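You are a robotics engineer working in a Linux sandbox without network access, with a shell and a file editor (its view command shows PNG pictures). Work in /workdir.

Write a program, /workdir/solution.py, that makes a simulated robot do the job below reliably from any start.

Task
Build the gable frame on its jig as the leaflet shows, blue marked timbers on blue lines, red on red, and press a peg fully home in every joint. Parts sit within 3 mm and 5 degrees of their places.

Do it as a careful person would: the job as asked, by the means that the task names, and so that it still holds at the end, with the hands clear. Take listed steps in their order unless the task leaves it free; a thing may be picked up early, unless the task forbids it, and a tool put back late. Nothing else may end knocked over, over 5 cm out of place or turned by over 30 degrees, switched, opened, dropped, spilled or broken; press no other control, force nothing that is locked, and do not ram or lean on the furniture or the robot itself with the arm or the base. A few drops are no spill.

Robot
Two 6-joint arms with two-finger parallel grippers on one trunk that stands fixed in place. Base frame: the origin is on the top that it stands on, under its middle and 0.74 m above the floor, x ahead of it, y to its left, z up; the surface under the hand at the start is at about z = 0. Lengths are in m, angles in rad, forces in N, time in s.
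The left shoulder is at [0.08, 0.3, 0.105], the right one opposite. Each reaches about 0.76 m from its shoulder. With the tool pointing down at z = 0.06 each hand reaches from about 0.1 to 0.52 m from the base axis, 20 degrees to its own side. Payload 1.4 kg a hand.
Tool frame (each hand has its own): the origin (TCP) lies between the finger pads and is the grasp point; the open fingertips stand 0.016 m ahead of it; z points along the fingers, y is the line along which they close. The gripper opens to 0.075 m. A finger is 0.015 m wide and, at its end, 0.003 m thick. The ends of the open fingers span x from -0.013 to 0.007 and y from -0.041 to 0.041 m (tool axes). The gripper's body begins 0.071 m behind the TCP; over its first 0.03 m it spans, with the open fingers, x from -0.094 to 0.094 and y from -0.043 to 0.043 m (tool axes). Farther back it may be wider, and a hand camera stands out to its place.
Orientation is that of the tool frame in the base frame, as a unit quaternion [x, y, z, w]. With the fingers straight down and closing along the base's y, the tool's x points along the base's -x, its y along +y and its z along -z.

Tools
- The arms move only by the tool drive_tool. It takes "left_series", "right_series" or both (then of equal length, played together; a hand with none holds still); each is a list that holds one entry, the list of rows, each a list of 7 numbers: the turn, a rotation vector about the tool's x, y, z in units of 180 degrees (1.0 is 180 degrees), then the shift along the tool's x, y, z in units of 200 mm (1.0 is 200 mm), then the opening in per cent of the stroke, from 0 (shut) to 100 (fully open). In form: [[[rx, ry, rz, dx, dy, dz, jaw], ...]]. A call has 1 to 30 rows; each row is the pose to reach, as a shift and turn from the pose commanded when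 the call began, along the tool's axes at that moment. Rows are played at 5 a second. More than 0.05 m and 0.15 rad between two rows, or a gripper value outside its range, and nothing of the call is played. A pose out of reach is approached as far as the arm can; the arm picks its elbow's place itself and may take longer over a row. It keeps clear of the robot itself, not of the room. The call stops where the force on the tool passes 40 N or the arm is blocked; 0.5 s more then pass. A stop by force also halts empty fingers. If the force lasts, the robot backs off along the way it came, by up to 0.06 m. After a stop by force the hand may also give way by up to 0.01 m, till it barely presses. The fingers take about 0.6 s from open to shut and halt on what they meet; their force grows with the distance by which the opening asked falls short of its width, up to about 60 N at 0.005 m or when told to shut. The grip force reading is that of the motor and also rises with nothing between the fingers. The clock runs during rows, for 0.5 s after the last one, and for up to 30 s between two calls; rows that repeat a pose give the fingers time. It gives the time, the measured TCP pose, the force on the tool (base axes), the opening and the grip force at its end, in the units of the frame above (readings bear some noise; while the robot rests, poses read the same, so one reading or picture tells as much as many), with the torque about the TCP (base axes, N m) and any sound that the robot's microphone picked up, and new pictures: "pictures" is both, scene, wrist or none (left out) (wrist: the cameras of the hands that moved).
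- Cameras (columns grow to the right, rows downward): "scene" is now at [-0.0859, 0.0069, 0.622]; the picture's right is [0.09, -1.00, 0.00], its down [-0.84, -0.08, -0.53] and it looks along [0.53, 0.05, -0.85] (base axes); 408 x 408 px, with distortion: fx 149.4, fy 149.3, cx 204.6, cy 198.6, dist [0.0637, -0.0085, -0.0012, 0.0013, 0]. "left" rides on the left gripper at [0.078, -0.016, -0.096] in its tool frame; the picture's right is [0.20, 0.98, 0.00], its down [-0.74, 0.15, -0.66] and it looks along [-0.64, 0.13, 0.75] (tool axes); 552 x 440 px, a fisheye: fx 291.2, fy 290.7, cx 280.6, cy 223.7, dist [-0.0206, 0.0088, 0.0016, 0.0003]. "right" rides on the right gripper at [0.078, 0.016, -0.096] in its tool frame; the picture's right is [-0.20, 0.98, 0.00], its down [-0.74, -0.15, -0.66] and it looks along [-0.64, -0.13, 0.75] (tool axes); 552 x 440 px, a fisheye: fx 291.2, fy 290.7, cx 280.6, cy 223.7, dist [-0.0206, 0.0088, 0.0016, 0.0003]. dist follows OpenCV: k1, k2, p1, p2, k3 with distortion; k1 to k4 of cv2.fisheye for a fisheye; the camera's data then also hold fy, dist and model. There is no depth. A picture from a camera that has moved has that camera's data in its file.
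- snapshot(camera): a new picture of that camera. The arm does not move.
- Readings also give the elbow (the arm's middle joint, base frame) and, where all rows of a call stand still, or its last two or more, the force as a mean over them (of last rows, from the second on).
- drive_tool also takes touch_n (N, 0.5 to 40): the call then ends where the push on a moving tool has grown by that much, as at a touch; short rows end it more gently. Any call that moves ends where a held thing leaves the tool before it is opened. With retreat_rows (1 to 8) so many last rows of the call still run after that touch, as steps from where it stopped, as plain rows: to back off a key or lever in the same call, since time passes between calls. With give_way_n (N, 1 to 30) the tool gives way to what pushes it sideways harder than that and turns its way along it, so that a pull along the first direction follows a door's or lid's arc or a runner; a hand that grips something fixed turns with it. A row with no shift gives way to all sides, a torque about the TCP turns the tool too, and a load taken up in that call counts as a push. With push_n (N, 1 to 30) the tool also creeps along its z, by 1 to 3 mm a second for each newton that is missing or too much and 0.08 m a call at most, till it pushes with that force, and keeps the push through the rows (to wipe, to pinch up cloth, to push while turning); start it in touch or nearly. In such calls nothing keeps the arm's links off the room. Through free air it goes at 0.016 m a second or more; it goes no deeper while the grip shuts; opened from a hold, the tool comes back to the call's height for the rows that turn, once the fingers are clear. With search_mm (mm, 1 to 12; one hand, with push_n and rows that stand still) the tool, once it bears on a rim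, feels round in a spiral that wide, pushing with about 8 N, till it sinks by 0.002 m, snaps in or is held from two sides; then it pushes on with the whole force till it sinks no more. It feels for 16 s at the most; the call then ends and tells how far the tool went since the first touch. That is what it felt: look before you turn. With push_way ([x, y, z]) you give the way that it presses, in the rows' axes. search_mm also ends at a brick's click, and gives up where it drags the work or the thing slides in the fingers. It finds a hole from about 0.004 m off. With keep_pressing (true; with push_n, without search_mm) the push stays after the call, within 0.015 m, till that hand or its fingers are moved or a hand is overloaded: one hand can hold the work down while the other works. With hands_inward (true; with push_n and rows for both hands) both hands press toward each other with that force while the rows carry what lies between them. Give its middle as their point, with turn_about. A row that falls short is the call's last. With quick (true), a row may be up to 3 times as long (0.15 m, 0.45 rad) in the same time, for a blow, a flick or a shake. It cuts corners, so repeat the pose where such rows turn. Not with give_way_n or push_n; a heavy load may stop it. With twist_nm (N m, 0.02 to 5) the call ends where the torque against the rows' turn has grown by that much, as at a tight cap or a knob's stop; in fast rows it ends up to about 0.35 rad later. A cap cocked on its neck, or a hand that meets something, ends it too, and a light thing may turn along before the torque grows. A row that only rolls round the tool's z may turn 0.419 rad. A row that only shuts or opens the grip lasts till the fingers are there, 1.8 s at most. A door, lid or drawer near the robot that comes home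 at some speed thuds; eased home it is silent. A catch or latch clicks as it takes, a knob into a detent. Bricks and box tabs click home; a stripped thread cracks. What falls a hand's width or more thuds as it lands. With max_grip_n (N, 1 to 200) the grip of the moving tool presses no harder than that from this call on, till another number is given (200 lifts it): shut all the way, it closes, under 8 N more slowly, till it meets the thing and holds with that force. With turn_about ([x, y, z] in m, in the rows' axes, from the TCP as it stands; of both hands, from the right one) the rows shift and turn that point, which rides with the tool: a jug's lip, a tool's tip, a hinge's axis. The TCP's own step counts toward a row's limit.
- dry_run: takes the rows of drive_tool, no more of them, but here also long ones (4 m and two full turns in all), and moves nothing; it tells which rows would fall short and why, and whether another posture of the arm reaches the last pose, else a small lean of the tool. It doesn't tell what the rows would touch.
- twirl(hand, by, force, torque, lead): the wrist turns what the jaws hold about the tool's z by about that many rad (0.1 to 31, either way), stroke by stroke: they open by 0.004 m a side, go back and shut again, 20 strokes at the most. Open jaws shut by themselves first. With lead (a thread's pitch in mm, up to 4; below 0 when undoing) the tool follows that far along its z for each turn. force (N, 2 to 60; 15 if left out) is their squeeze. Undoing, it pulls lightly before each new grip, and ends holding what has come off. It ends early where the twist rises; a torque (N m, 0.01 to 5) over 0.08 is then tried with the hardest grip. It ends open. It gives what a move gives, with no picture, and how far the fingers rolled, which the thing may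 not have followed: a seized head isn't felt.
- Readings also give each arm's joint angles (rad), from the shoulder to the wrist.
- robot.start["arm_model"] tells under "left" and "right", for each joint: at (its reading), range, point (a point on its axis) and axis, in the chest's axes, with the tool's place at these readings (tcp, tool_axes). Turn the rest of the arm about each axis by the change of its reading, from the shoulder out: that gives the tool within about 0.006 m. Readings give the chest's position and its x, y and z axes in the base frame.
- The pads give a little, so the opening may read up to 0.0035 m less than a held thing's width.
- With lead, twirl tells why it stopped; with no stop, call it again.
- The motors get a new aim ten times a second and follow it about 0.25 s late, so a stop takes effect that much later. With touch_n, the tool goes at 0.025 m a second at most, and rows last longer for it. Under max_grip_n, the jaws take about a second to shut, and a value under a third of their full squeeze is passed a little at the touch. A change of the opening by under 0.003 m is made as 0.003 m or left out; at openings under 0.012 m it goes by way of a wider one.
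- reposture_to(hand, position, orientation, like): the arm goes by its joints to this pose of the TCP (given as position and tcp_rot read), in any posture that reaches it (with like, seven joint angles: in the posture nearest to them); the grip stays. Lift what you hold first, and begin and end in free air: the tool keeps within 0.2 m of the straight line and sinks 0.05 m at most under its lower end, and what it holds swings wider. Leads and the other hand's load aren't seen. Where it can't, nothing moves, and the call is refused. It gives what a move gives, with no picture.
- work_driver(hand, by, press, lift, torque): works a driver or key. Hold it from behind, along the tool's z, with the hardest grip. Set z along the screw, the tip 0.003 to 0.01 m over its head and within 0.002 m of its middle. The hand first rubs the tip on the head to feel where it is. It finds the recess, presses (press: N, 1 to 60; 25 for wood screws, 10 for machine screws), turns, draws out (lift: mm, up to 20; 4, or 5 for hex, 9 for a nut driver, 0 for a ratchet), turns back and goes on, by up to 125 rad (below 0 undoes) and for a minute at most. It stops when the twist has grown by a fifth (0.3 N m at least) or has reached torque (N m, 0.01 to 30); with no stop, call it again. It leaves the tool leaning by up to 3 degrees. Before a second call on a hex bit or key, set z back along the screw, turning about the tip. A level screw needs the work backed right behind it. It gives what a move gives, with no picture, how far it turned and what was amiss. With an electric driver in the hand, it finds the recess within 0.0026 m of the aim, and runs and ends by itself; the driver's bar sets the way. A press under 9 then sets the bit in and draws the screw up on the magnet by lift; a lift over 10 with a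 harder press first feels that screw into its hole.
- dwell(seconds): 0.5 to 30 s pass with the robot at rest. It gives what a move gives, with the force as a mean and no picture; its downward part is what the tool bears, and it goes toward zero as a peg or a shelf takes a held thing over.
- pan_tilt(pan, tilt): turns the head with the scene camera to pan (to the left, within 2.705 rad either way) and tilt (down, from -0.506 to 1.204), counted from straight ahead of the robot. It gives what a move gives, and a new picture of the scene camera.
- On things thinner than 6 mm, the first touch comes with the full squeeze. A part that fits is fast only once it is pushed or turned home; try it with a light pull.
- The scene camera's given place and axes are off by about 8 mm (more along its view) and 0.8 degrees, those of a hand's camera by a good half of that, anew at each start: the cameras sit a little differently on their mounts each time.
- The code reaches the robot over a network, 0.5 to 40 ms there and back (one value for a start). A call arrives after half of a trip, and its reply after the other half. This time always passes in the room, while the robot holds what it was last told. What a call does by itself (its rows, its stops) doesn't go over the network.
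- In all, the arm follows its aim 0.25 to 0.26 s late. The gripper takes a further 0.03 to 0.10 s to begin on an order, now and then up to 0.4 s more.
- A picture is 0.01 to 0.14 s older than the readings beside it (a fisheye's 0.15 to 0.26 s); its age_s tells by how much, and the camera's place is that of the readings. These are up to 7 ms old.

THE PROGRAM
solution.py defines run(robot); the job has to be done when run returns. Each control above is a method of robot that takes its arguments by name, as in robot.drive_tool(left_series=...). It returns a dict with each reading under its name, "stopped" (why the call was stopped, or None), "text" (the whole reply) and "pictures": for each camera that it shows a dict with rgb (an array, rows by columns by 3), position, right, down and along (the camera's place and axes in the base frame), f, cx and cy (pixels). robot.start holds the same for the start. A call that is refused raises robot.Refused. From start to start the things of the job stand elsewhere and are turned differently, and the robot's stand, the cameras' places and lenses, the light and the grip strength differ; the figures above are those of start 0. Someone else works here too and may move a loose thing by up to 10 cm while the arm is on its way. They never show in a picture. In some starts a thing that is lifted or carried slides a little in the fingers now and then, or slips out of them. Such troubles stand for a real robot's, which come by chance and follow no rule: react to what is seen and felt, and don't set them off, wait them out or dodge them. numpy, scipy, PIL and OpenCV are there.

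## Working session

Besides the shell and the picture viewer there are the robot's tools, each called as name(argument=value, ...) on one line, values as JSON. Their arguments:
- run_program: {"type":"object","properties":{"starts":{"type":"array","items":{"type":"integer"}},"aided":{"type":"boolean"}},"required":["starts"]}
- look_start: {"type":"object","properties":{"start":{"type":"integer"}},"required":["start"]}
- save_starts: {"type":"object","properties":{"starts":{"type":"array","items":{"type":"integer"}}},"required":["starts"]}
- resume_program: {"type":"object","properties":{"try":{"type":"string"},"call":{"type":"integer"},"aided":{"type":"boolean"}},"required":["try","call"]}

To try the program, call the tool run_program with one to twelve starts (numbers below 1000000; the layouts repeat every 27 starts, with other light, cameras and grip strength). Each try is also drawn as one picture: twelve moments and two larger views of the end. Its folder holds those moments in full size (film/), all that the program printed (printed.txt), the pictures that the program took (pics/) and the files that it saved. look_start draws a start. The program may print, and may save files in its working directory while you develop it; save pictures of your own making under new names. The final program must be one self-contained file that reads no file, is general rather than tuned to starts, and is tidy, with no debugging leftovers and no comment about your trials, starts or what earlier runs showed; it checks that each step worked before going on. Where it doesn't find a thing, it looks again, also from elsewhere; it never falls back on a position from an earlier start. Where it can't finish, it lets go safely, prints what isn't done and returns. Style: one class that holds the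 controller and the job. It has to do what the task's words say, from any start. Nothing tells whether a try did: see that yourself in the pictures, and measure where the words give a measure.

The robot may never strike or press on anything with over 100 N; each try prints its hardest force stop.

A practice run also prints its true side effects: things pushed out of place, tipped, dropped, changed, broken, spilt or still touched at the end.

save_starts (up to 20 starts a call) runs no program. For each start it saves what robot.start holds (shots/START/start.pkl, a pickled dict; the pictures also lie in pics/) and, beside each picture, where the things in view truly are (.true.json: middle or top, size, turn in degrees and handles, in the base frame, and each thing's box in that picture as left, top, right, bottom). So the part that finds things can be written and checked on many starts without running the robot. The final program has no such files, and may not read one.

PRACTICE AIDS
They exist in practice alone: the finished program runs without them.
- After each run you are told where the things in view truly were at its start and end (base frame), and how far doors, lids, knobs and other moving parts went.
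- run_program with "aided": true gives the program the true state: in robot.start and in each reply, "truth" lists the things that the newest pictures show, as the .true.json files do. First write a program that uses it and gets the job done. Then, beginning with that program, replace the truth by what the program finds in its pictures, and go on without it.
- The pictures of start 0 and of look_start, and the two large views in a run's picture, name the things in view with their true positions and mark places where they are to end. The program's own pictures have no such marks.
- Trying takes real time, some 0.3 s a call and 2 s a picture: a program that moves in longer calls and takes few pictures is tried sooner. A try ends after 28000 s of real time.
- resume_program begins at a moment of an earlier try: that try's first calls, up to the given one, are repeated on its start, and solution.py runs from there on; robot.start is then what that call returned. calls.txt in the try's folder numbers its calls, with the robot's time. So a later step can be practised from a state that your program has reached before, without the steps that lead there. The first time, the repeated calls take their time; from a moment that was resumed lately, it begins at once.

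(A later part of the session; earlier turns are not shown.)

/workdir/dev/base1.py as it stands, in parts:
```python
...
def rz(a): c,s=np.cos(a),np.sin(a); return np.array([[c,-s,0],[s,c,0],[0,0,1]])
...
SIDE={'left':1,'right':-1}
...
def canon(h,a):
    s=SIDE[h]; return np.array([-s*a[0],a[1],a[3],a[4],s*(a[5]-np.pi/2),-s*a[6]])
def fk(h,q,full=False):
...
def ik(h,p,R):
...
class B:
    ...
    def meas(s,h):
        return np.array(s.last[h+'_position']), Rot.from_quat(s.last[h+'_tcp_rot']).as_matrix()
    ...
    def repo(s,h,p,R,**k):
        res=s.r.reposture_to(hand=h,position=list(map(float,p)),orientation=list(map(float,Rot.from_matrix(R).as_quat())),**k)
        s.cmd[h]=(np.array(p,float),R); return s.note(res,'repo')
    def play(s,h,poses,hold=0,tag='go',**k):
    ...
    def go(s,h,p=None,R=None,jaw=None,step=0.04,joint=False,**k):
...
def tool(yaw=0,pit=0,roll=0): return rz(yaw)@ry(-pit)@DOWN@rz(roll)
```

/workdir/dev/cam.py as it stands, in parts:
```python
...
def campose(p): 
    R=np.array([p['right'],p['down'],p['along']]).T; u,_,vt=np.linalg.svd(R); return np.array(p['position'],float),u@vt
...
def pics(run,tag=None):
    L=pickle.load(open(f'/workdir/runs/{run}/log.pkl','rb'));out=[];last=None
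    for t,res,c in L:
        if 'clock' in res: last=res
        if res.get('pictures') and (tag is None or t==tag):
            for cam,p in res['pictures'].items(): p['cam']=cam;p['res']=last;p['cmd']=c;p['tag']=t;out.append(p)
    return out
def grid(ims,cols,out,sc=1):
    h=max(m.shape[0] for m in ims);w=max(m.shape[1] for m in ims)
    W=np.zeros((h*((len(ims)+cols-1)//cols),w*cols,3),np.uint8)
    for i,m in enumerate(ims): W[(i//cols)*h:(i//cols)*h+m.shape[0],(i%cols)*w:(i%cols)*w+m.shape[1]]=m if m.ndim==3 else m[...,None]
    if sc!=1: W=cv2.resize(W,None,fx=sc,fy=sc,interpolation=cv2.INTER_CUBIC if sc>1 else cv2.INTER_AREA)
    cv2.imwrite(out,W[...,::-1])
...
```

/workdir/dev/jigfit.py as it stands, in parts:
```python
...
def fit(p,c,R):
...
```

```bash
cd /workdir
cat > dev/fit5.py <<'EOF'
import sys; sys.path.insert(0,'/workdir/dev')
from jigfit import *
cv2.setNumThreads(1)
for s in map(int,sys.argv[1:]):
    P=pics(f'005_start{s}','jig');out=[]
    for p in P:
        c,R=campose(p); c=c-[0.365,0.085,0.008]
        o=fit(p,c,R);out.append(dict(h=p['cam'],res={k:v for k,v in p['res'].items() if k not in('pictures','text')},cmd=p['cmd'][p['cam']],c=o[0],R=o[1],H=o[6],n=o[4].sum(),med=np.median(np.abs(o[5])),read=campose(p),age=p['age_s']))
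    pickle.dump(out,open(f'/workdir/tmp/jig005_{s}.pkl','wb'))
    print(s,[(d['n'].item(),d['med'].round(2).item()) for d in out if d['n']<250 or d['med']>.14])
EOF
export OMP_NUM_THREADS=1 OPENBLAS_NUM_THREADS=1; python3 dev/fit5.py 0 1 & python3 dev/fit5.py 2 3; wait
python3 - <<'EOF'
exec(open('dev/base1.py').read())
np.set_printoptions(precision=0,suppress=True,linewidth=170)
L=pickle.load(open('runs/005_start0/log.pkl','rb'))
pq=pc=None;n=0
for tag,res,c in L:
    if 'clock' not in res: continue
    h='left';q=canon(h,res[h+'_joint angles']);qc=ik(h,*c[h])
    if tag in('small','same') and n<32: print(tag[:2],' '.join('%4.0f%4.0f%4.0f |'%(a*1e3,b*1e3,e*1e3) for a,b,e in zip(qc-pc,q-pq,q-qc)));n+=1
    pq,pc=q,qc
EOF
```

```text
0 [(241, 0.08)]
1 [(243, 0.08)]
2 [(114, 0.29), (77, 0.08), (109, 0.3), (172, 0.7), (124, 0.11), (139, 0.38), (131, 0.18), (127, 0.1), (103, 0.1), (186, 0.45), (134, 0.19), (173, 0.24), (108, 0.22), (125, 0.13), (117, 0.08), (143, 0.25), (107, 0.4), (94, 0.11), (199, 0.19), (213, 0.26), (102, 0.07), (85, 0.07), (128, 0.06), (136, 0.05), (94, 0.15), (151, 0.51), (179, 0.14), (167, 0.07), (159, 0.21), (145, 0.2), (138, 0.09), (169, 0.15), (171, 0.17), (150, 0.19), (227, 0.39), (224, 0.18), (159, 0.49), (166, 0.39), (149, 0.18), (99, 0.14), (276, 0.3), (167, 0.38), (116, 0.51), (185, 0.2), (122, 0.35), (189, 0.41), (97, 0.45), (233, 0.59), (150, 0.21), (214, 0.4), (152, 0.16), (149, 0.15), (173, 0.17), (169, 0.13), (154, 0.06)]
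3 []
sm   20  26  -6 |   47  17  -9 |  -14   7   6 |    8  -6  -6 |   20   3  -3 |  -22  -2   2 |
sm  -21 -14   0 |   36  37  -8 |   40  21 -12 |   -8   0   2 |    2   2  -3 |  -16 -10   7 |
sm    0   0  -0 |  -21  -2  11 |   -4   0  -8 |   -3   2   7 |   -3   0   0 |   12   1  -3 |
sm    2   4   2 |  -27 -24  14 |  -20  -6   6 |   -0   0   7 |   -4   0   4 |    7   4  -6 |
sa    0  -2  -0 |    0   0  14 |    0   0   6 |    0  -2   5 |    0   0   4 |    0   2  -4 |
sm   -4  -2   2 |   -7 -13   9 |    1  -1   5 |    8   0  -3 |   -3   0   7 |    6   3  -7 |
sm    0   0   2 |   -9 -12   5 |    5   0  -0 |   -7  -5  -1 |   -5  -7   6 |    5   9  -3 |
sm   22  14  -6 |   11   0  -5 |   10   3  -7 |  -10   0   9 |   18   7  -6 |   11  10  -4 |
sm   -1   2  -3 |  -30  -9  15 |  -18  -3   7 |  -17 -19   7 |  -20  -5   9 |   15  14  -5 |
sa    0   0  -3 |    0   0  15 |    0   0   7 |    0   0   7 |    0   0   9 |    0   0  -5 |
sm    3   3  -3 |  -31 -41   5 |   45  38   0 |   11   2  -2 |  -12 -14   7 |    1   0  -6 |
sm  -13  -7   4 |  -67 -63   9 |   -7  -5   3 |   12  10  -4 |  -45 -44   8 |    6   5  -7 |
sm    6   2  -0 |    2   0   7 |   -3   0   6 |   -7  -2   1 |   -5  -7   6 |  -11   0   4 |
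sm  -20 -17   3 |   28   7 -14 |    0   1   7 |  -19 -17   3 |    4   0   2 |  -28 -26   6 |
sa    0   0   3 |    0   0 -14 |    0   0   7 |    0   0   3 |    0   0   2 |    0   0   6 |
sm   -9  -7   5 |   14  22  -6 |    6   0   1 |  -21 -14   9 |   66  54 -10 |   -7  -9   4 |
sm    3   1   3 |    8   6  -8 |    2   0  -1 |    8  -2  -0 |    2   4  -8 |    8   2  -2 |
sm    0  -1   2 |   17  17  -8 |  -13   0  12 |   25  18  -8 |   -4   0  -4 |   -1   0  -1 |
sm  -13 -11   4 |  -16   0   8 |  -43 -38  17 |  -33 -21   4 |  -15  -7   4 |   -1   0  -1 |
sa    0   0   4 |    0   0   8 |    0  -2  15 |    0   0   4 |    0   0   4 |    0   0  -1 |
sm   17   7  -6 |  -34 -31  11 |  -11 -10  16 |   -9 -11   2 |  -17 -11  10 |  -12 -10   2 |
sm   10  14  -2 |    8   0   2 |  -15 -16  15 |   31  18 -10 |    9  -2  -1 |    1   2   2 |
sm    1   0  -3 |    8   1  -5 |   13   0   2 |    9  12  -7 |    1   0  -2 |    1  -2  -1 |
sm    0   0  -3 |   89  79 -14 |  -11   5  18 |   21  12 -17 |   -3  -1  -0 |    8   2  -7 |
sa    0   0  -3 |    0   0 -14 |    0   0  18 |    0   0 -17 |    0   0  -0 |    0   0  -7 |
sm   10   7  -6 |  -35  -5  16 |    4  -3  11 |    5  12 -10 |    5   0  -5 |   14  15  -6 |
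sm   -0   0  -5 |    4   0  12 |    4   0   7 |   -8  -1  -3 |   -1   0  -4 |   -1   0  -4 |
sm    6  10  -1 |  -13 -13  12 |  -41 -35  12 |   19  19  -3 |  -12  -4   4 |  -13  -2   7 |
sm   -2  -1  -0 |  -15 -20   6 |    6  -2   4 |   -2   0  -1 |    3   0   1 |    0  -5   1 |
sa    0   0  -0 |    0  -2   4 |    0   0   4 |    0   0  -1 |    0   0   1 |    0   0   1 |
sm   -7  -4   3 |   41  29  -8 |    2   4   7 |   11  10  -2 |   13   7  -6 |   -2   0   3 |
sm   -5  -3   5 |  -17   0   9 |  -15  -9  13 |   12   9  -6 |   -4   0  -2 |   -3  -2   4 |
```

```bash
cd /workdir; cat > dev/cal2.py <<'EOF'
import sys; sys.path.insert(0,'/workdir/dev')
from cam import *
exec(open('/workdir/dev/base1.py').read())
np.set_printoptions(precision=2,suppress=True,linewidth=170)
from scipy.optimize import least_squares
def torque(h,q):
    p,R,A,Pt=fk(h,q,True)
    ms=[(1,(Pt[1]+Pt[2])/2,1.4),(2,(Pt[2]+Pt[3])/2,1.0),(3,(Pt[3]+Pt[4])/2,.45),(4,Pt[4]+R[:,2]*.02,.4),(5,Pt[4]+R[:,2]*.08,.6)]
    return np.array([sum(A[j]@np.cross(c-Pt[j],[0,0,-9.81*m]) for k,c,m in ms if k>=j) for j in range(6)])
def load(s):
    D=[]
    for d in pickle.load(open(f'/workdir/tmp/jig005_{s}.pkl','rb')):
        h=d['h'];r=d['res'];tp=np.array(r[h+'_position']);tR=Rot.from_quat(r[h+'_tcp_rot']).as_matrix();c,R=d['read']
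        d['qj']=canon(h,r[h+'_joint angles']); d['qp']=ik(h,tp,tR); d['m']=(tR.T@(c-tp),tR.T@R); d['qc']=ik(h,*d['cmd']);D.append(d)
    for h in SIDE:
        E=[d for d in D if d['h']==h]
        mc=np.mean([d['m'][0] for d in E],0);mR=Rot.from_matrix([d['m'][1] for d in E]).mean().as_matrix()
        if __name__=='__main__': print(h,mc*1e3,np.std([d['m'][0] for d in E],0)*1e3,np.std([d['qj']-d['qp'] for d in E],0)*1e3)
        for d in E:
            c,R=d['read'];tR=R@mR.T;d['q']=ik(h,c-tR@mc,tR);d['mc']=mc;d['mR']=mR;d['t']=torque(h,d['q'])
    return D
def model(x,d,mode):
    h=d['h'];y=(x[4:40] if h=='left' else x[40:76]).reshape(6,6);q=d['q'];t=d['t']
    qq=q+y[0]*.01
    if mode>0: qq=qq+y[2]*t*.001
    if mode>1: qq=qq+y[3]*np.clip((q-d['qc'])/[.004,.012,.014,.009,.007,.006],-1,1)*.001
    if mode>2: qq=qq+y[4]*np.tanh(t/.1)*.001
    if mode>3: qq=qq+y[5]*(q-[0,.6,1.3,1,0,0])*.001
    p,Rt=fk(h,qq)
    c=p+Rt@(d['mc']+y[1,:3]*.001);R=Rt@Rot.from_rotvec(y[1,3:]*.01).as_matrix()@d['mR']
    Rj=rz(x[3]*.01); return Rj.T@(c-x[:3]*.001-[.37,.08,.01]),Rj.T@R
if __name__=='__main__':
  for s in (0,1,3):
    D=load(s)
    for mode in (0,1,2,3,4):
        def res(x):
            r=[]
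            for d in D:
                c,R=model(x,d,mode);r.append(np.r_[(d['c']-c)*1000,Rot.from_matrix(d['R']@R.T).as_rotvec()*150]/.3)
            pr=np.r_[[30,30,5,10],np.tile(np.r_[[3]*6,[3]*3,[.6]*3,[10]*6,[10]*6,[10]*6,[20]*6],2)]
            return np.r_[np.concatenate(r),x/pr]
        o=least_squares(res,np.zeros(76),loss='soft_l1',max_nfev=15);x=o.x;e=o.fun[:-76].reshape(-1,6)*.3
        print(s,'mode',mode,'med',np.median(np.abs(e),0)*1.48,'rms',np.sqrt((e**2).mean(0)),'jig',x[:4])
        if mode==4: print(np.hstack([x[4:40].reshape(6,6),x[40:].reshape(6,6)]))
EOF
python3 dev/cal2.py
```

```text
left [ 78.01 -16.36 -96.63] [0.27 0.38 0.17] [0.84 1.07 1.43 1.31 1.01 1.34]
right [ 78.61  16.28 -96.81] [0.21 0.45 0.18] [0.72 1.23 1.87 1.35 0.99 0.93]
0 mode 0 med [0.68 0.66 0.64 0.45 0.4  0.58] rms [0.71 0.73 0.98 0.56 0.42 0.48] jig [-12.11   9.51   3.77   3.26]
0 mode 1 med [0.6  0.46 0.78 0.43 0.34 0.57] rms [0.6  0.57 0.86 0.53 0.34 0.48] jig [-11.89   9.2    2.14   3.34]
0 mode 2 med [0.54 0.38 0.78 0.39 0.24 0.41] rms [0.49 0.43 0.73 0.49 0.29 0.36] jig [-11.64   8.98   3.3    3.27]
0 mode 3 med [0.49 0.36 0.74 0.4  0.22 0.42] rms [0.47 0.44 0.72 0.49 0.27 0.36] jig [-11.42   8.78   3.17   3.25]
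0 mode 4 med [0.48 0.35 0.77 0.38 0.23 0.4 ] rms [0.46 0.44 0.73 0.49 0.27 0.36] jig [-11.49   9.03   3.59   3.28]
[[ 3.24 -0.83 -2.78  6.34  0.02 -1.38  2.29 -0.2  -0.78  0.27  2.11 -6.06]
 [ 0.03 -1.18  2.7  -0.03 -0.47  0.01  2.89 -4.34  1.14  0.24 -0.09  0.02]
 [-0.    1.38  8.19  2.71 -0.32  0.    0.    1.57  0.4   0.84 -0.39  0.  ]
 [ 2.52  2.32 -0.52  0.05  1.61  1.08  1.77  2.63  1.97  1.32  1.84  2.03]
 [ 0.   -0.15 -0.45  3.74  0.34  0.    0.   -0.03 -0.13 -0.13 -0.33  0.  ]
 [-1.11 -0.36 -2.71  1.14  0.59 -0.02 -0.02  0.45  2.67 -1.21  0.76 -0.81]]
left [ 76.42 -15.91 -94.66] [0.24 0.34 0.17] [0.62 1.04 1.4  1.19 1.01 1.17]
right [ 78.57  16.22 -96.79] [0.15 0.39 0.23] [0.92 0.83 1.49 1.44 0.98 0.95]
1 mode 0 med [0.63 0.76 0.84 0.43 0.36 0.42] rms [0.7  0.62 0.91 0.64 0.35 0.46] jig [-18.25  -5.43   2.22  -0.84]
1 mode 1 med [1.11 1.59 1.22 0.35 0.46 0.45] rms [1.15 1.77 1.31 0.59 0.44 0.45] jig [-10.45  -2.89  -4.71   0.32]
1 mode 2 med [0.53 0.41 0.64 0.46 0.39 0.31] rms [0.54 0.48 0.71 0.53 0.48 0.29] jig [-17.25  -5.06   1.66  -0.61]
1 mode 3 med [1.13 1.43 0.87 0.45 0.41 0.36] rms [1.06 1.56 1.11 0.57 0.41 0.35] jig [-10.79  -3.07  -4.51   0.19]
1 mode 4 med [0.91 0.96 0.83 0.45 0.31 0.3 ] rms [0.82 1.08 0.85 0.58 0.35 0.31] jig [-13.41  -3.74  -3.36  -0.08]
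[[-0.18  0.43 -0.04  5.47 -0.85  1.69 -0.99  2.69  0.75  6.02 -2.69 -3.32]
 [ 7.16  2.1  -7.34  0.28  0.36 -1.37  2.9  -0.29 -0.71 -0.25 -0.04 -2.01]
 [-0.    0.5   1.6   0.89  0.09  0.    0.   -0.37  1.04  0.68 -0.    0.  ]
 [ 1.84  0.65 -1.42  0.32  0.57  0.13  2.6   1.76 -0.49  0.07  1.12  1.04]
 [-0.    0.05 -0.01  1.07  0.75 -0.   -0.    0.28  0.08  0.63 -0.   -0.  ]
 [ 0.23 -0.06  0.73 -0.39 -0.17 -0.35 -0.67 -0.45  0.11 -0.02  0.    0.27]]
left [ 77.92 -16.07 -96.62] [0.31 0.37 0.19] [0.78 0.93 1.08 1.14 0.95 0.83]
right [ 78.48  15.87 -96.66] [0.39 0.4  0.13] [0.75 0.88 1.07 0.95 1.06 1.11]
3 mode 0 med [1.29 6.61 4.28 0.74 1.03 0.53] rms [2.68 6.47 4.27 0.98 1.09 0.47] jig [-26.74  -3.07  -6.61  -0.29]
3 mode 1 med [2.41 6.96 4.57 1.11 1.15 0.47] rms [4.31 7.07 4.25 1.17 1.18 0.46] jig [-23.93  -2.49  -5.87  -0.13]
3 mode 2 med [1.5  6.92 3.2  1.2  1.01 0.35] rms [2.82 6.58 3.83 1.15 1.17 0.38] jig [-25.62  -2.87  -6.09  -0.1 ]
3 mode 3 med [2.47 7.86 4.72 1.19 1.26 0.78] rms [3.82 7.45 4.47 1.25 1.38 0.85] jig [-22.61  -2.65  -5.84  -0.41]
3 mode 4 med [3.31 6.67 3.67 1.15 1.15 0.4 ] rms [4.66 6.65 3.92 1.15 1.1  0.41] jig [-24.35  -2.63  -5.93   0.25]
[[ 6.32  8.2  -4.84  0.4  -3.52  3.25 -5.05  5.61 -5.46  2.51  0.66 -9.05]
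 [ 3.36  0.86  0.47  0.02 -0.    1.42 -1.47 -4.71 -1.5  -0.37  0.15 -3.29]
 [-0.   -1.55 -1.9   0.01 -0.02  0.   -0.    0.8  -2.47  0.27  0.04  0.  ]
 [ 2.47  1.92 -0.62 -0.22 -0.08  0.29  0.92  0.74 -0.07  0.13  0.5   0.29]
 [-0.    0.82 -0.49  0.05 -0.14 -0.   -0.    0.57 -0.55  0.26  0.26 -0.  ]
 [-1.24 -1.3   0.59  0.02  0.03  0.57 -0.83 -0.67  0.57 -0.1  -0.09  0.64]]
```

```bash
cd /workdir
python3 - <<'EOF'
import sys; sys.path.insert(0,'dev')
from cam import *
P=pics('004_start0','timL');R=pics('004_start0','timR')
def crop(p,u,v,w,h,g=1.3,s=3): 
    m=p['rgb'][::-1,::-1][v-h:v+h,u-w:u+w]; m=(255*np.clip(m/255.*g,0,1)**0.8).astype(np.uint8); return cv2.resize(m,None,fx=s,fy=s,interpolation=cv2.INTER_CUBIC)
grid([crop(P[0],276,320,150,120),crop(R[0],276,320,150,120),crop(P[4],276,320,150,120),crop(P[7],276,320,150,120)],2,'tmp/a.png',1)
EOF
```

```text
(no output)
```

View /workdir/tmp/a.png

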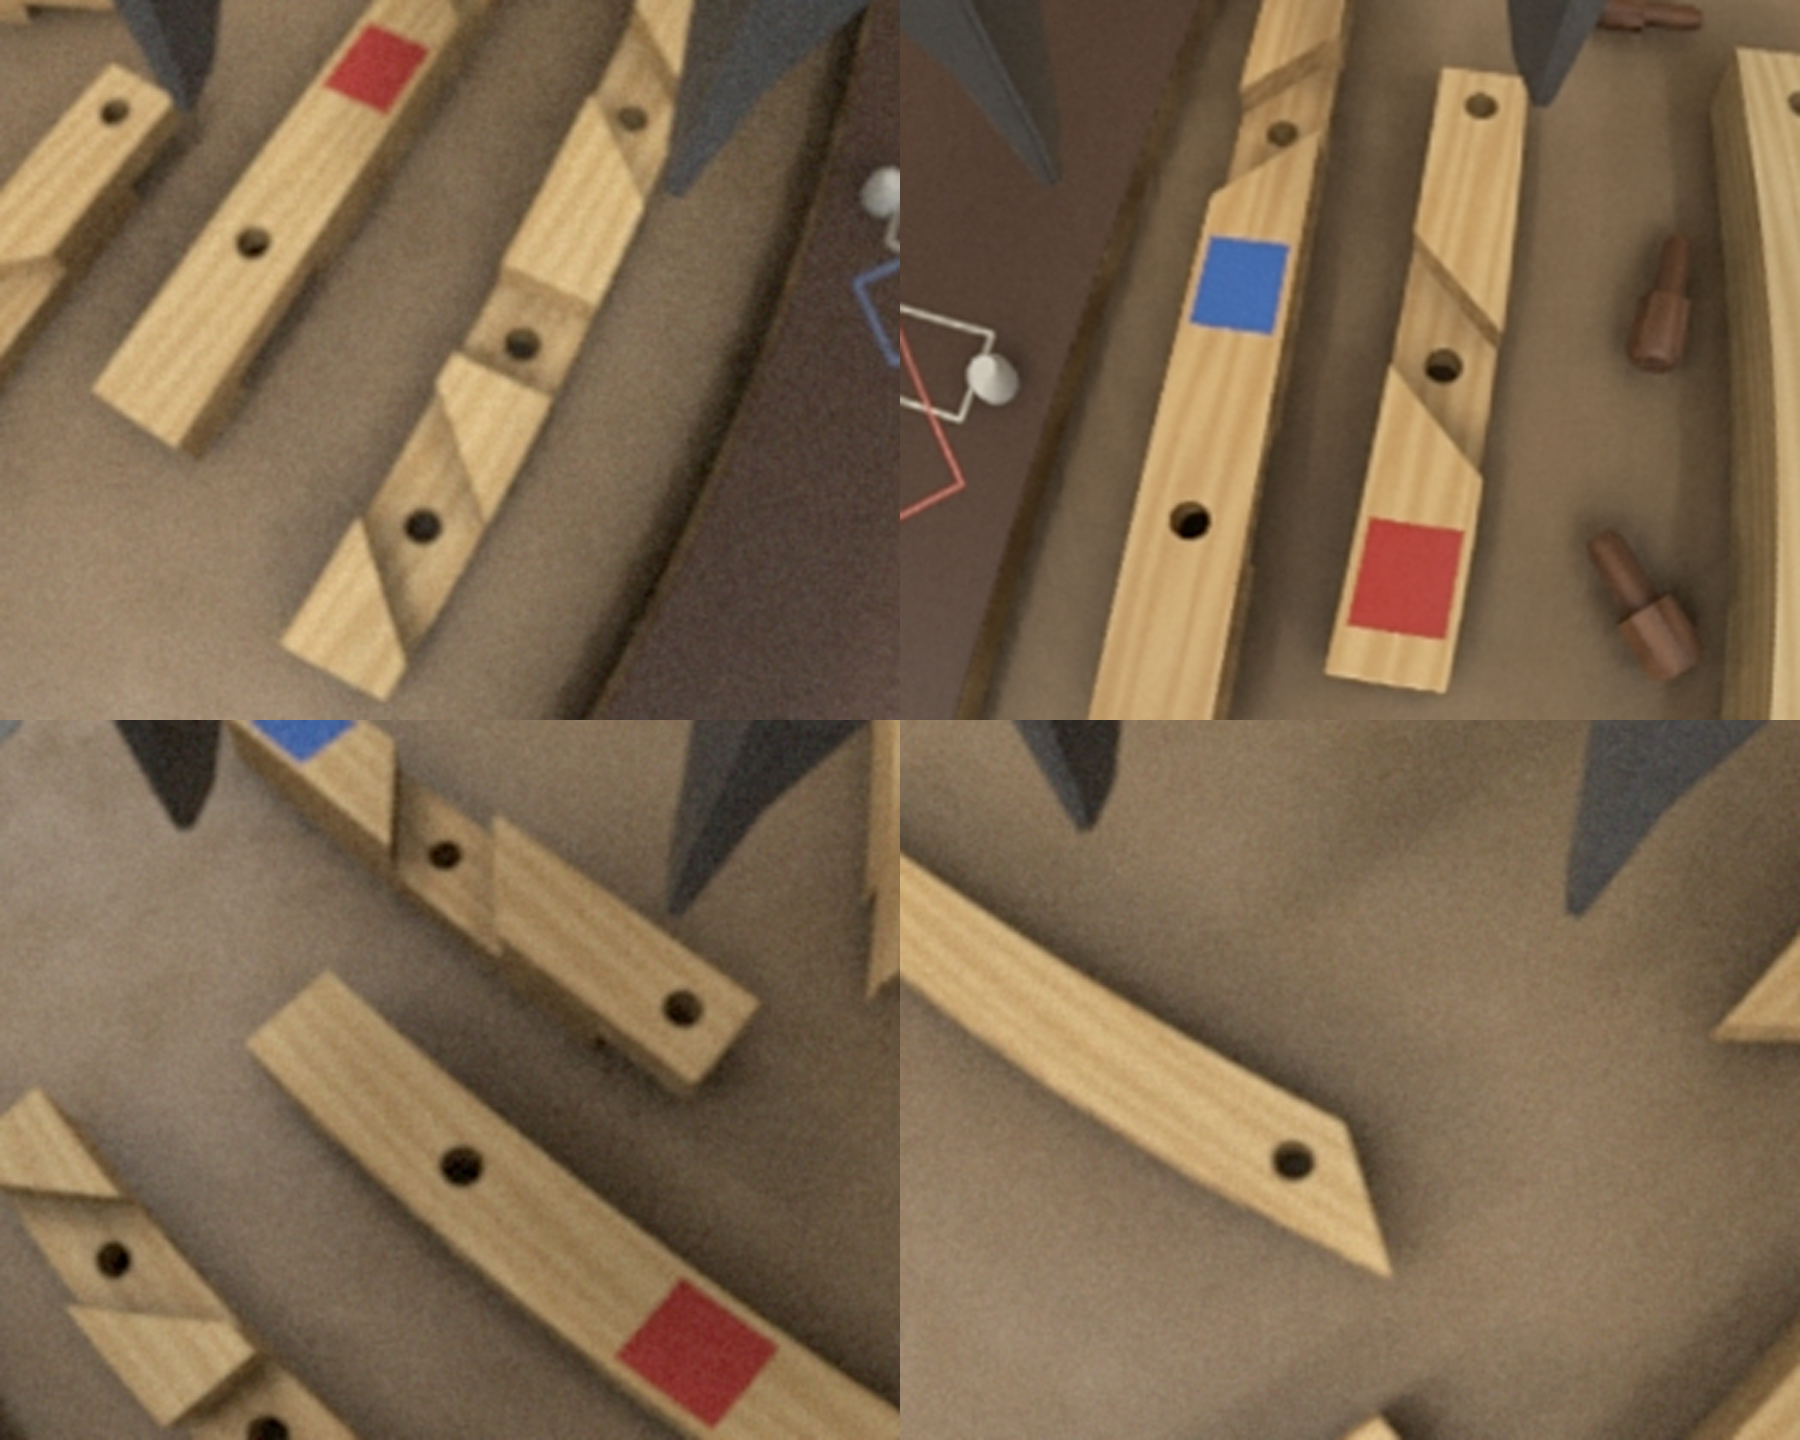

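```bash
cd /workdir
python3 - <<'EOF'
exec(open('dev/cal2.py').read().split("def load")[0])
np.set_printoptions(precision=1,suppress=True,linewidth=170)
for s in range(3):
  L=pickle.load(open(f'runs/005_start{s}/log.pkl','rb'))
  for h in SIDE:
    rows=[];pq=None
    for tag,res,c in L:
        if 'clock' not in res: continue
        q=ik(h,np.array(res[h+'_position']),Rot.from_quat(res[h+'_tcp_rot']).as_matrix());qc=ik(h,*c[h])
        if pq is not None and np.abs(qc-pc).max()>1e-6: rows.append((tag=='small',(q-pq)*1e3,(q-qc)*1e3,torque(h,q)))
        pq,pc=q,qc
    for small in (0,1):
        out=[]
        for j in range(6):
            X=np.array([(r[1][j],r[2][j],r[3][j]) for r in rows if r[0]==small and abs(r[1][j])>(4 if small else 30)])
            A=np.c_[np.ones(len(X)),-np.sign(X[:,0])]; k=np.linalg.lstsq(A,X[:,1],rcond=None)[0]
            out.append('b%5.1f d%5.1f s%4.1f'%(k[0],k[1],np.std(X[:,1]-A@k)))
        print(s,h[0],small,' | '.join(out))
    if s==0:
        for j in (1,2):
            X=np.array([(r[1][j],r[2][j],r[3][j]) for r in rows if r[0]==0 and abs(r[1][j])>30]);X=X[np.argsort(X[:,2])]
            print(j,'+',[(round(float(t),1),int(e)) for d,e,t in X if d>0]);print(j,'-',[(round(float(t),1),int(e)) for d,e,t in X if d<0])
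EOF
```

```text
0 l 0 b -0.5 d  4.5 s 5.0 | b -1.5 d 11.8 s 5.2 | b  2.6 d 11.0 s 8.7 | b  0.5 d  7.4 s 6.3 | b -0.4 d  7.7 s 3.0 | b -0.8 d  7.0 s 5.7
0 l 1 b  0.6 d  3.6 s 2.4 | b  0.6 d  9.4 s 3.2 | b  3.5 d  6.8 s 7.8 | b -0.7 d  5.4 s 4.5 | b  0.0 d  5.6 s 2.5 | b  0.2 d  5.3 s 1.6
1 + [(6.1, -10), (6.8, -13), (6.9, -9), (7.0, -8), (7.8, -11), (7.9, -18), (8.0, 0), (8.3, -15), (8.4, -22), (9.3, -16), (9.9, -20)]
1 - [(2.4, 8), (2.4, 3), (3.1, 9), (4.5, 11), (4.6, 3), (4.8, 8), (4.9, 8), (5.1, 12), (5.1, 11), (5.5, 11), (5.6, 8), (6.0, 7), (6.1, 20), (6.6, 16), (7.4, 12)]
2 + [(5.1, -15), (5.1, -2), (5.1, -15), (5.1, -5), (5.2, 1), (5.2, -14), (5.3, -2), (5.3, -12), (5.4, -14), (5.4, -3), (5.4, -7), (5.4, -10), (5.5, -5)]
2 - [(4.8, 23), (4.8, 28), (4.9, 15), (5.0, 11), (5.0, 7), (5.0, -13), (5.1, 14), (5.1, 14), (5.1, 30), (5.2, 3), (5.3, 11), (5.3, 19), (5.4, 8)]
0 r 0 b  0.5 d  3.7 s 2.3 | b -1.1 d 14.6 s 5.7 | b  3.5 d 12.4 s 9.4 | b  1.3 d  7.6 s 5.4 | b  0.6 d  8.2 s 1.9 | b  0.4 d  8.7 s 2.9
0 r 1 b  1.0 d  3.1 s 1.8 | b  3.0 d 11.8 s 3.9 | b -3.1 d  7.3 s 5.6 | b  3.7 d  5.4 s 4.0 | b -0.6 d  5.6 s 2.5 | b -1.2 d  5.1 s 3.2
1 + [(6.4, -8), (8.4, -11), (9.0, -15), (9.1, -17), (9.8, -11), (10.4, -28)]
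1 - [(4.7, 0), (4.8, 6), (5.1, 16), (6.2, 16), (6.3, 13), (7.0, 17), (7.6, 12), (8.1, 18), (8.2, 14), (8.6, 16), (8.8, 16)]
2 + [(5.0, -14), (5.0, 6), (5.0, -13), (5.0, -16), (5.0, -8), (5.0, -12), (5.1, -11), (5.4, -10), (5.4, -12), (5.4, -5), (5.4, 1), (5.5, -2), (5.5, -17)]
2 - [(5.0, 12), (5.0, 7), (5.1, 44), (5.3, 18), (5.3, 13), (5.3, 13), (5.4, 1)]
1 l 0 b -0.8 d  3.5 s 2.6 | b -0.9 d 11.8 s 4.3 | b  1.8 d 11.1 s 4.7 | b  0.8 d  7.9 s 4.4 | b -0.9 d  8.0 s 2.0 | b -1.0 d  6.2 s 3.2
1 l 1 b  1.1 d  3.6 s 1.9 | b  1.8 d 11.2 s 3.0 | b  2.1 d  7.7 s 4.8 | b -0.4 d  7.1 s 3.3 | b  0.2 d  4.9 s 2.1 | b  1.5 d  4.1 s 2.7
1 r 0 b  0.7 d  4.3 s 2.4 | b -0.8 d 14.5 s 5.5 | b  3.0 d 11.6 s 9.6 | b  1.8 d  4.9 s 5.2 | b  1.0 d  7.7 s 2.4 | b  1.4 d  7.0 s 2.3
1 r 1 b  0.2 d  4.1 s 1.7 | b  2.8 d 12.3 s 3.6 | b -1.8 d  5.6 s 6.0 | b  0.5 d  5.1 s 3.6 | b -0.6 d  5.1 s 2.0 | b  0.9 d  4.7 s 3.0
2 l 0 b -0.3 d  4.0 s 2.7 | b -0.3 d 10.9 s 3.4 | b  0.8 d 11.6 s 3.3 | b  1.5 d  7.7 s 2.9 | b -0.2 d  8.6 s 3.3 | b -0.9 d  7.2 s 2.6
2 l 1 b  1.7 d  3.2 s 1.9 | b  0.7 d 10.7 s 2.6 | b  2.9 d  7.1 s 3.7 | b  1.2 d  6.1 s 2.9 | b -0.6 d  6.3 s 2.7 | b  2.0 d  4.6 s 2.7
2 r 0 b  0.6 d  4.7 s 1.5 | b -0.2 d 12.7 s 2.9 | b  1.7 d 10.5 s 4.3 | b  0.7 d  6.3 s 4.4 | b -0.7 d  8.9 s 2.7 | b -0.2 d  6.5 s 2.6
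2 r 1 b  1.2 d  3.0 s 2.0 | b  2.4 d 13.0 s 3.0 | b -0.4 d  5.8 s 5.6 | b  0.7 d  4.9 s 4.3 | b -0.9 d  6.5 s 3.1 | b  0.6 d  5.3 s 1.8
```

```bash
cd /workdir; cat > dev/e4.py <<'EOF'
def run(robot):
    b=B(robot); rng=np.random.default_rng(2); t0=time.time(); h='left'
    D=np.array([4,12,11,7,7,6])*1e-3
    def qm(): return ik(h,*b.meas(h))
    try:
        p0=np.array([0.38,0.12,0.08]);R0=tool(-0.5,0,0.6)
        b.repo(h,p0+[0,0,.03],R0); b.go(h,p0)
        def report(n,E,Q): print(n,'mean',np.mean(E,0).round(1),'sd',np.std(E,0).round(2),'q',np.mean(Q,0).round(1),np.std(Q,0).round(1))
        for name,per,a0,a1,N in [('ff',0,0,0,0),('p2',1,2.5,.8,10),('p2big',1,4,1,16),('p4',2,2,.7,16),('p4long',2,1.8,.8,24)]:
            E=[];Q=[]
            for i in range(12):
                p=p0+rng.normal(size=3)*.003; q=ik(h,p,R0)
                if per==0: qs=[q+D*np.clip((q-qm())/.002,-1,1)]
                else: qs=[q+D*np.array([1,1,1,1,1,1])*(a0+(a1-a0)*k/(N-1))*(-1)**(k//per) for k in range(N)]+[q]
                b.play(h,[fk(h,x) for x in qs],hold=1)
                E.append((b.meas(h)[0]-p)*1e3);Q.append((qm()-q)*1e3)
            report(name,E,Q)
        # slow ramps, one joint at a time
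        q=ik(h,p0,R0); b.play(h,[fk(h,q)],hold=1)
        tr=[]
        for k in list(range(0,14))+list(range(14,-8,-1)):
            x=q+k*D*.25; b.play(h,[fk(h,x)]); tr.append(qm()-q)
        for j in range(6): print(j,' '.join('%.0f'%(t[j]*1e3) for t in tr))
        print(time.time()-t0,b.last['clock'])
    finally: pass
EOF
cat dev/base1.py dev/e4.py > solution.py
```

```text
(no output)
```

run_program(starts=[0,2])

```text
start 0: the program crashed; ended at 48 s after 27 calls; force stops 0; side effects: none; picture: runs/006_start0/film.png
truly, at the start (base frame, m): tie beam middle [0.402, 0.338, 0.01], turned 1.0 degrees; collar beam middle [0.293, 0.577, 0.01], turned -66.0 degrees; blue marked post middle [0.234, 0.447, 0.01], turned 0.0 degrees; blue marked brace middle [0.398, -0.404, 0.01], turned -6.0 degrees; blue marked rafter middle [0.437, -0.159, 0.01], turned 2.0 degrees; red marked post middle [0.397, -0.206, 0.01], turned -1.0 degrees; red marked brace middle [0.483, 0.461, 0.01], turned 1.0 degrees; red marked rafter middle [0.374, 0.398, 0.01], turned 1.0 degrees; oak peg middle [0.229, -0.351, 0.007], turned 133.0 degrees; oak peg middle [0.182, 0.027, 0.007], turned 62.0 degrees; oak peg middle [0.345, -0.253, 0.007], turned 35.0 degrees; oak peg middle [0.417, -0.257, 0.007], turned -13.0 degrees; oak peg middle [0.207, -0.117, 0.011], turned 170.0 degrees; oak peg middle [0.628, -0.206, 0.007], turned -38.0 degrees; oak peg middle [0.285, -0.402, 0.007], turned 139.0 degrees; oak peg middle [0.512, -0.256, 0.007], turned -92.0 degrees
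truly, at the end (base frame, m): tie beam middle [0.402, 0.338, 0.01], turned 1.0 degrees; collar beam middle [0.293, 0.577, 0.01], turned -66.0 degrees; blue marked post middle [0.234, 0.447, 0.01], turned 0.0 degrees; blue marked brace middle [0.398, -0.404, 0.01], turned -6.0 degrees; blue marked rafter middle [0.437, -0.159, 0.01], turned 2.0 degrees; red marked post middle [0.397, -0.206, 0.01], turned -1.0 degrees; red marked brace middle [0.483, 0.461, 0.01], turned 1.0 degrees; red marked rafter middle [0.374, 0.398, 0.01], turned 1.0 degrees; oak peg middle [0.229, -0.351, 0.007], turned 133.0 degrees; oak peg middle [0.182, 0.027, 0.007], turned 62.0 degrees; oak peg middle [0.345, -0.253, 0.007], turned 35.0 degrees; oak peg middle [0.417, -0.257, 0.007], turned -13.0 degrees; oak peg middle [0.207, -0.117, 0.011], turned 170.0 degrees; oak peg middle [0.628, -0.206, 0.007], turned -38.0 degrees; oak peg middle [0.285, -0.402, 0.007], turned 139.0 degrees; oak peg middle [0.512, -0.256, 0.007], turned -92.0 degrees
ff mean [-0.6  0.2 -0.8] sd [0.79 0.65 1.45] q [-0.3 -0.8  4.7 -2.2 -0.2 -0. ] [1.9 4.5 5.8 5.1 1.  2.7]
p2 mean [ 0.2 -0.1 -0.9] sd [0.72 0.58 1.31] q [ 0.4  2.6 -0.3 -0.7 -0.9  0.6] [1.9 2.8 5.1 4.8 1.7 3.1]
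Traceback (most recent call last):
  File "solution.py", line 98, in run
    b.play(h,[fk(h,x) for x in qs],hold=1)
    ~~~~~~^^^^^^^^^^^^^^^^^^^^^^^^^^^^^^^^
  File "solution.py", line 55, in play
    res=s.r.drive_tool(**{h+'_series':[rows]},**k)
Refused: row 2 steps farther than a row can; nothing moved

start 2: the program crashed; ended at 48 s after 27 calls; force stops 0; side effects: none; picture: runs/006_start2/film.png
truly, at the start (base frame, m): tie beam middle [0.358, 0.317, 0.01], turned 1.0 degrees; collar beam middle [0.255, 0.578, 0.01], turned 79.0 degrees; blue marked post middle [0.123, 0.514, 0.01], turned 12.0 degrees; blue marked brace middle [0.235, -0.211, 0.01], turned 0.0 degrees; blue marked rafter middle [0.275, -0.17, 0.01], turned 0.0 degrees; red marked post middle [0.406, -0.214, 0.01], turned -4.0 degrees; red marked brace middle [0.476, 0.465, 0.01], turned 18.0 degrees; red marked rafter middle [0.239, 0.4, 0.01], turned -14.0 degrees; oak peg middle [0.456, -0.154, 0.007], turned 91.0 degrees; oak peg middle [-0.004, -0.198, 0.007], turned -41.0 degrees; oak peg middle [0.502, -0.373, 0.007], turned -125.0 degrees; oak peg middle [0.085, -0.066, 0.007], turned 155.0 degrees; oak peg middle [0.425, -0.373, 0.007], turned 2.0 degrees; oak peg middle [0.504, -0.267, 0.007], turned -10.0 degrees; oak peg middle [0.355, -0.392, 0.007], turned 163.0 degrees; oak peg middle [0.233, -0.402, 0.007], turned -68.0 degrees
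truly, at the end (base frame, m): tie beam middle [0.358, 0.317, 0.01], turned 1.0 degrees; collar beam middle [0.255, 0.578, 0.01], turned 79.0 degrees; blue marked post middle [0.123, 0.514, 0.01], turned 12.0 degrees; blue marked brace middle [0.235, -0.211, 0.01], turned 0.0 degrees; blue marked rafter middle [0.275, -0.17, 0.01], turned 0.0 degrees; red marked post middle [0.406, -0.214, 0.01], turned -4.0 degrees; red marked brace middle [0.476, 0.465, 0.01], turned 18.0 degrees; red marked rafter middle [0.239, 0.4, 0.01], turned -14.0 degrees; oak peg middle [0.456, -0.154, 0.007], turned 91.0 degrees; oak peg middle [-0.004, -0.198, 0.007], turned -41.0 degrees; oak peg middle [0.502, -0.373, 0.007], turned -125.0 degrees; oak peg middle [0.085, -0.066, 0.007], turned 155.0 degrees; oak peg middle [0.425, -0.373, 0.007], turned 2.0 degrees; oak peg middle [0.504, -0.267, 0.007], turned -10.0 degrees; oak peg middle [0.355, -0.392, 0.007], turned 163.0 degrees; oak peg middle [0.233, -0.402, 0.007], turned -68.0 degrees
ff mean [-0.9  0.4 -1.4] sd [0.46 0.53 1.21] q [-0.7  0.7  5.4 -1.9  0.4  0.3] [1.2 3.9 3.  3.3 2.2 1.4]
p2 mean [ 0.1  0.3 -0.9] sd [0.43 0.2  0.73] q [ 1.2  2.4  0.2 -0.3 -0.7  0.5] [0.9 2.3 2.9 2.4 1.  1.9]
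Traceback (most recent call last):
  File "solution.py", line 98, in run
    b.play(h,[fk(h,x) for x in qs],hold=1)
    ~~~~~~^^^^^^^^^^^^^^^^^^^^^^^^^^^^^^^^
  File "solution.py", line 55, in play
    res=s.r.drive_tool(**{h+'_series':[rows]},**k)
Refused: row 2 steps farther than a row can; nothing moved
```

```bash
cd /workdir; sed -i "s/np.array(\[1,1,1,1,1,1\])/np.array([1,1,-1,1,-1,1])/; s/('ff',0,0,0,0),//; s/('p2big',1,4,1,16),//" dev/e4.py; cat dev/base1.py dev/e4.py > solution.py
```

```text
(no output)
```

run_program(starts=[0])

```text
start 0: the program ran to its end; ended at 183 s after 75 calls; force stops 0; side effects: none; picture: runs/007_start0/film.png
truly, at the start (base frame, m): tie beam middle [0.402, 0.338, 0.01], turned 1.0 degrees; collar beam middle [0.293, 0.577, 0.01], turned -66.0 degrees; blue marked post middle [0.234, 0.447, 0.01], turned 0.0 degrees; blue marked brace middle [0.398, -0.404, 0.01], turned -6.0 degrees; blue marked rafter middle [0.437, -0.159, 0.01], turned 2.0 degrees; red marked post middle [0.397, -0.206, 0.01], turned -1.0 degrees; red marked brace middle [0.483, 0.461, 0.01], turned 1.0 degrees; red marked rafter middle [0.374, 0.398, 0.01], turned 1.0 degrees; oak peg middle [0.229, -0.351, 0.007], turned 133.0 degrees; oak peg middle [0.182, 0.027, 0.007], turned 62.0 degrees; oak peg middle [0.345, -0.253, 0.007], turned 35.0 degrees; oak peg middle [0.417, -0.257, 0.007], turned -13.0 degrees; oak peg middle [0.207, -0.117, 0.011], turned 170.0 degrees; oak peg middle [0.628, -0.206, 0.007], turned -38.0 degrees; oak peg middle [0.285, -0.402, 0.007], turned 139.0 degrees; oak peg middle [0.512, -0.256, 0.007], turned -92.0 degrees
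truly, at the end (base frame, m): tie beam middle [0.402, 0.338, 0.01], turned 1.0 degrees; collar beam middle [0.293, 0.577, 0.01], turned -66.0 degrees; blue marked post middle [0.234, 0.447, 0.01], turned 0.0 degrees; blue marked brace middle [0.398, -0.404, 0.01], turned -6.0 degrees; blue marked rafter middle [0.437, -0.159, 0.01], turned 2.0 degrees; red marked post middle [0.397, -0.206, 0.01], turned -1.0 degrees; red marked brace middle [0.483, 0.461, 0.01], turned 1.0 degrees; red marked rafter middle [0.374, 0.398, 0.01], turned 1.0 degrees; oak peg middle [0.229, -0.351, 0.007], turned 133.0 degrees; oak peg middle [0.182, 0.027, 0.007], turned 62.0 degrees; oak peg middle [0.345, -0.253, 0.007], turned 35.0 degrees; oak peg middle [0.417, -0.257, 0.007], turned -13.0 degrees; oak peg middle [0.207, -0.117, 0.011], turned 170.0 degrees; oak peg middle [0.628, -0.206, 0.007], turned -38.0 degrees; oak peg middle [0.285, -0.402, 0.007], turned 139.0 degrees; oak peg middle [0.512, -0.256, 0.007], turned -92.0 degrees
p2 mean [-0.3  0.  -1. ] sd [0.56 0.68 0.62] q [-0.3  1.9  1.5 -0.6 -0.4  0.4] [2.1 2.5 4.6 2.7 1.3 2.1]
p4 mean [-0.2  0.1 -0.8] sd [0.63 0.48 0.97] q [-0.3  1.4  1.6 -1.1  0.6 -0.4] [1.1 2.2 3.6 2.5 2.1 1.8]
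p4long mean [-0.   0.4 -0.8] sd [0.53 0.74 0.67] q [ 0.9  1.1  1.7 -1.  -0.2  1. ] [1.3 2.4 2.7 2.8 2.  1.1]
0 6 7 5 6 9 6 8 6 8 9 11 11 12 12 12 11 10 8 10 10 9 8 8 6 8 7 5 5 4 3 1 2 2 -0 -1 -1
1 11 14 11 13 13 14 12 13 13 18 18 27 26 27 32 32 30 30 33 32 29 31 30 30 28 18 20 16 13 13 10 8 1 1 -7 -5
2 -1 2 9 7 8 20 22 22 23 25 24 29 30 29 33 34 37 34 31 32 28 22 20 20 19 17 14 13 8 4 -2 -2 -5 -12 -13 -17
3 -1 2 -4 2 2 3 2 7 6 13 14 18 16 18 22 22 19 20 18 18 11 15 12 12 11 5 8 5 3 3 0 -2 -4 -5 -10 -8
4 -2 -2 -2 -2 -2 1 3 5 5 9 9 11 11 13 17 17 17 19 17 17 17 17 15 15 11 9 11 7 6 2 4 -2 -4 -2 -5 -5
5 7 8 8 9 8 9 9 8 9 10 14 15 15 15 18 17 19 17 16 16 17 16 13 14 11 12 10 6 5 5 4 5 1 -2 -3 -3
110.30530190467834 182.5
```

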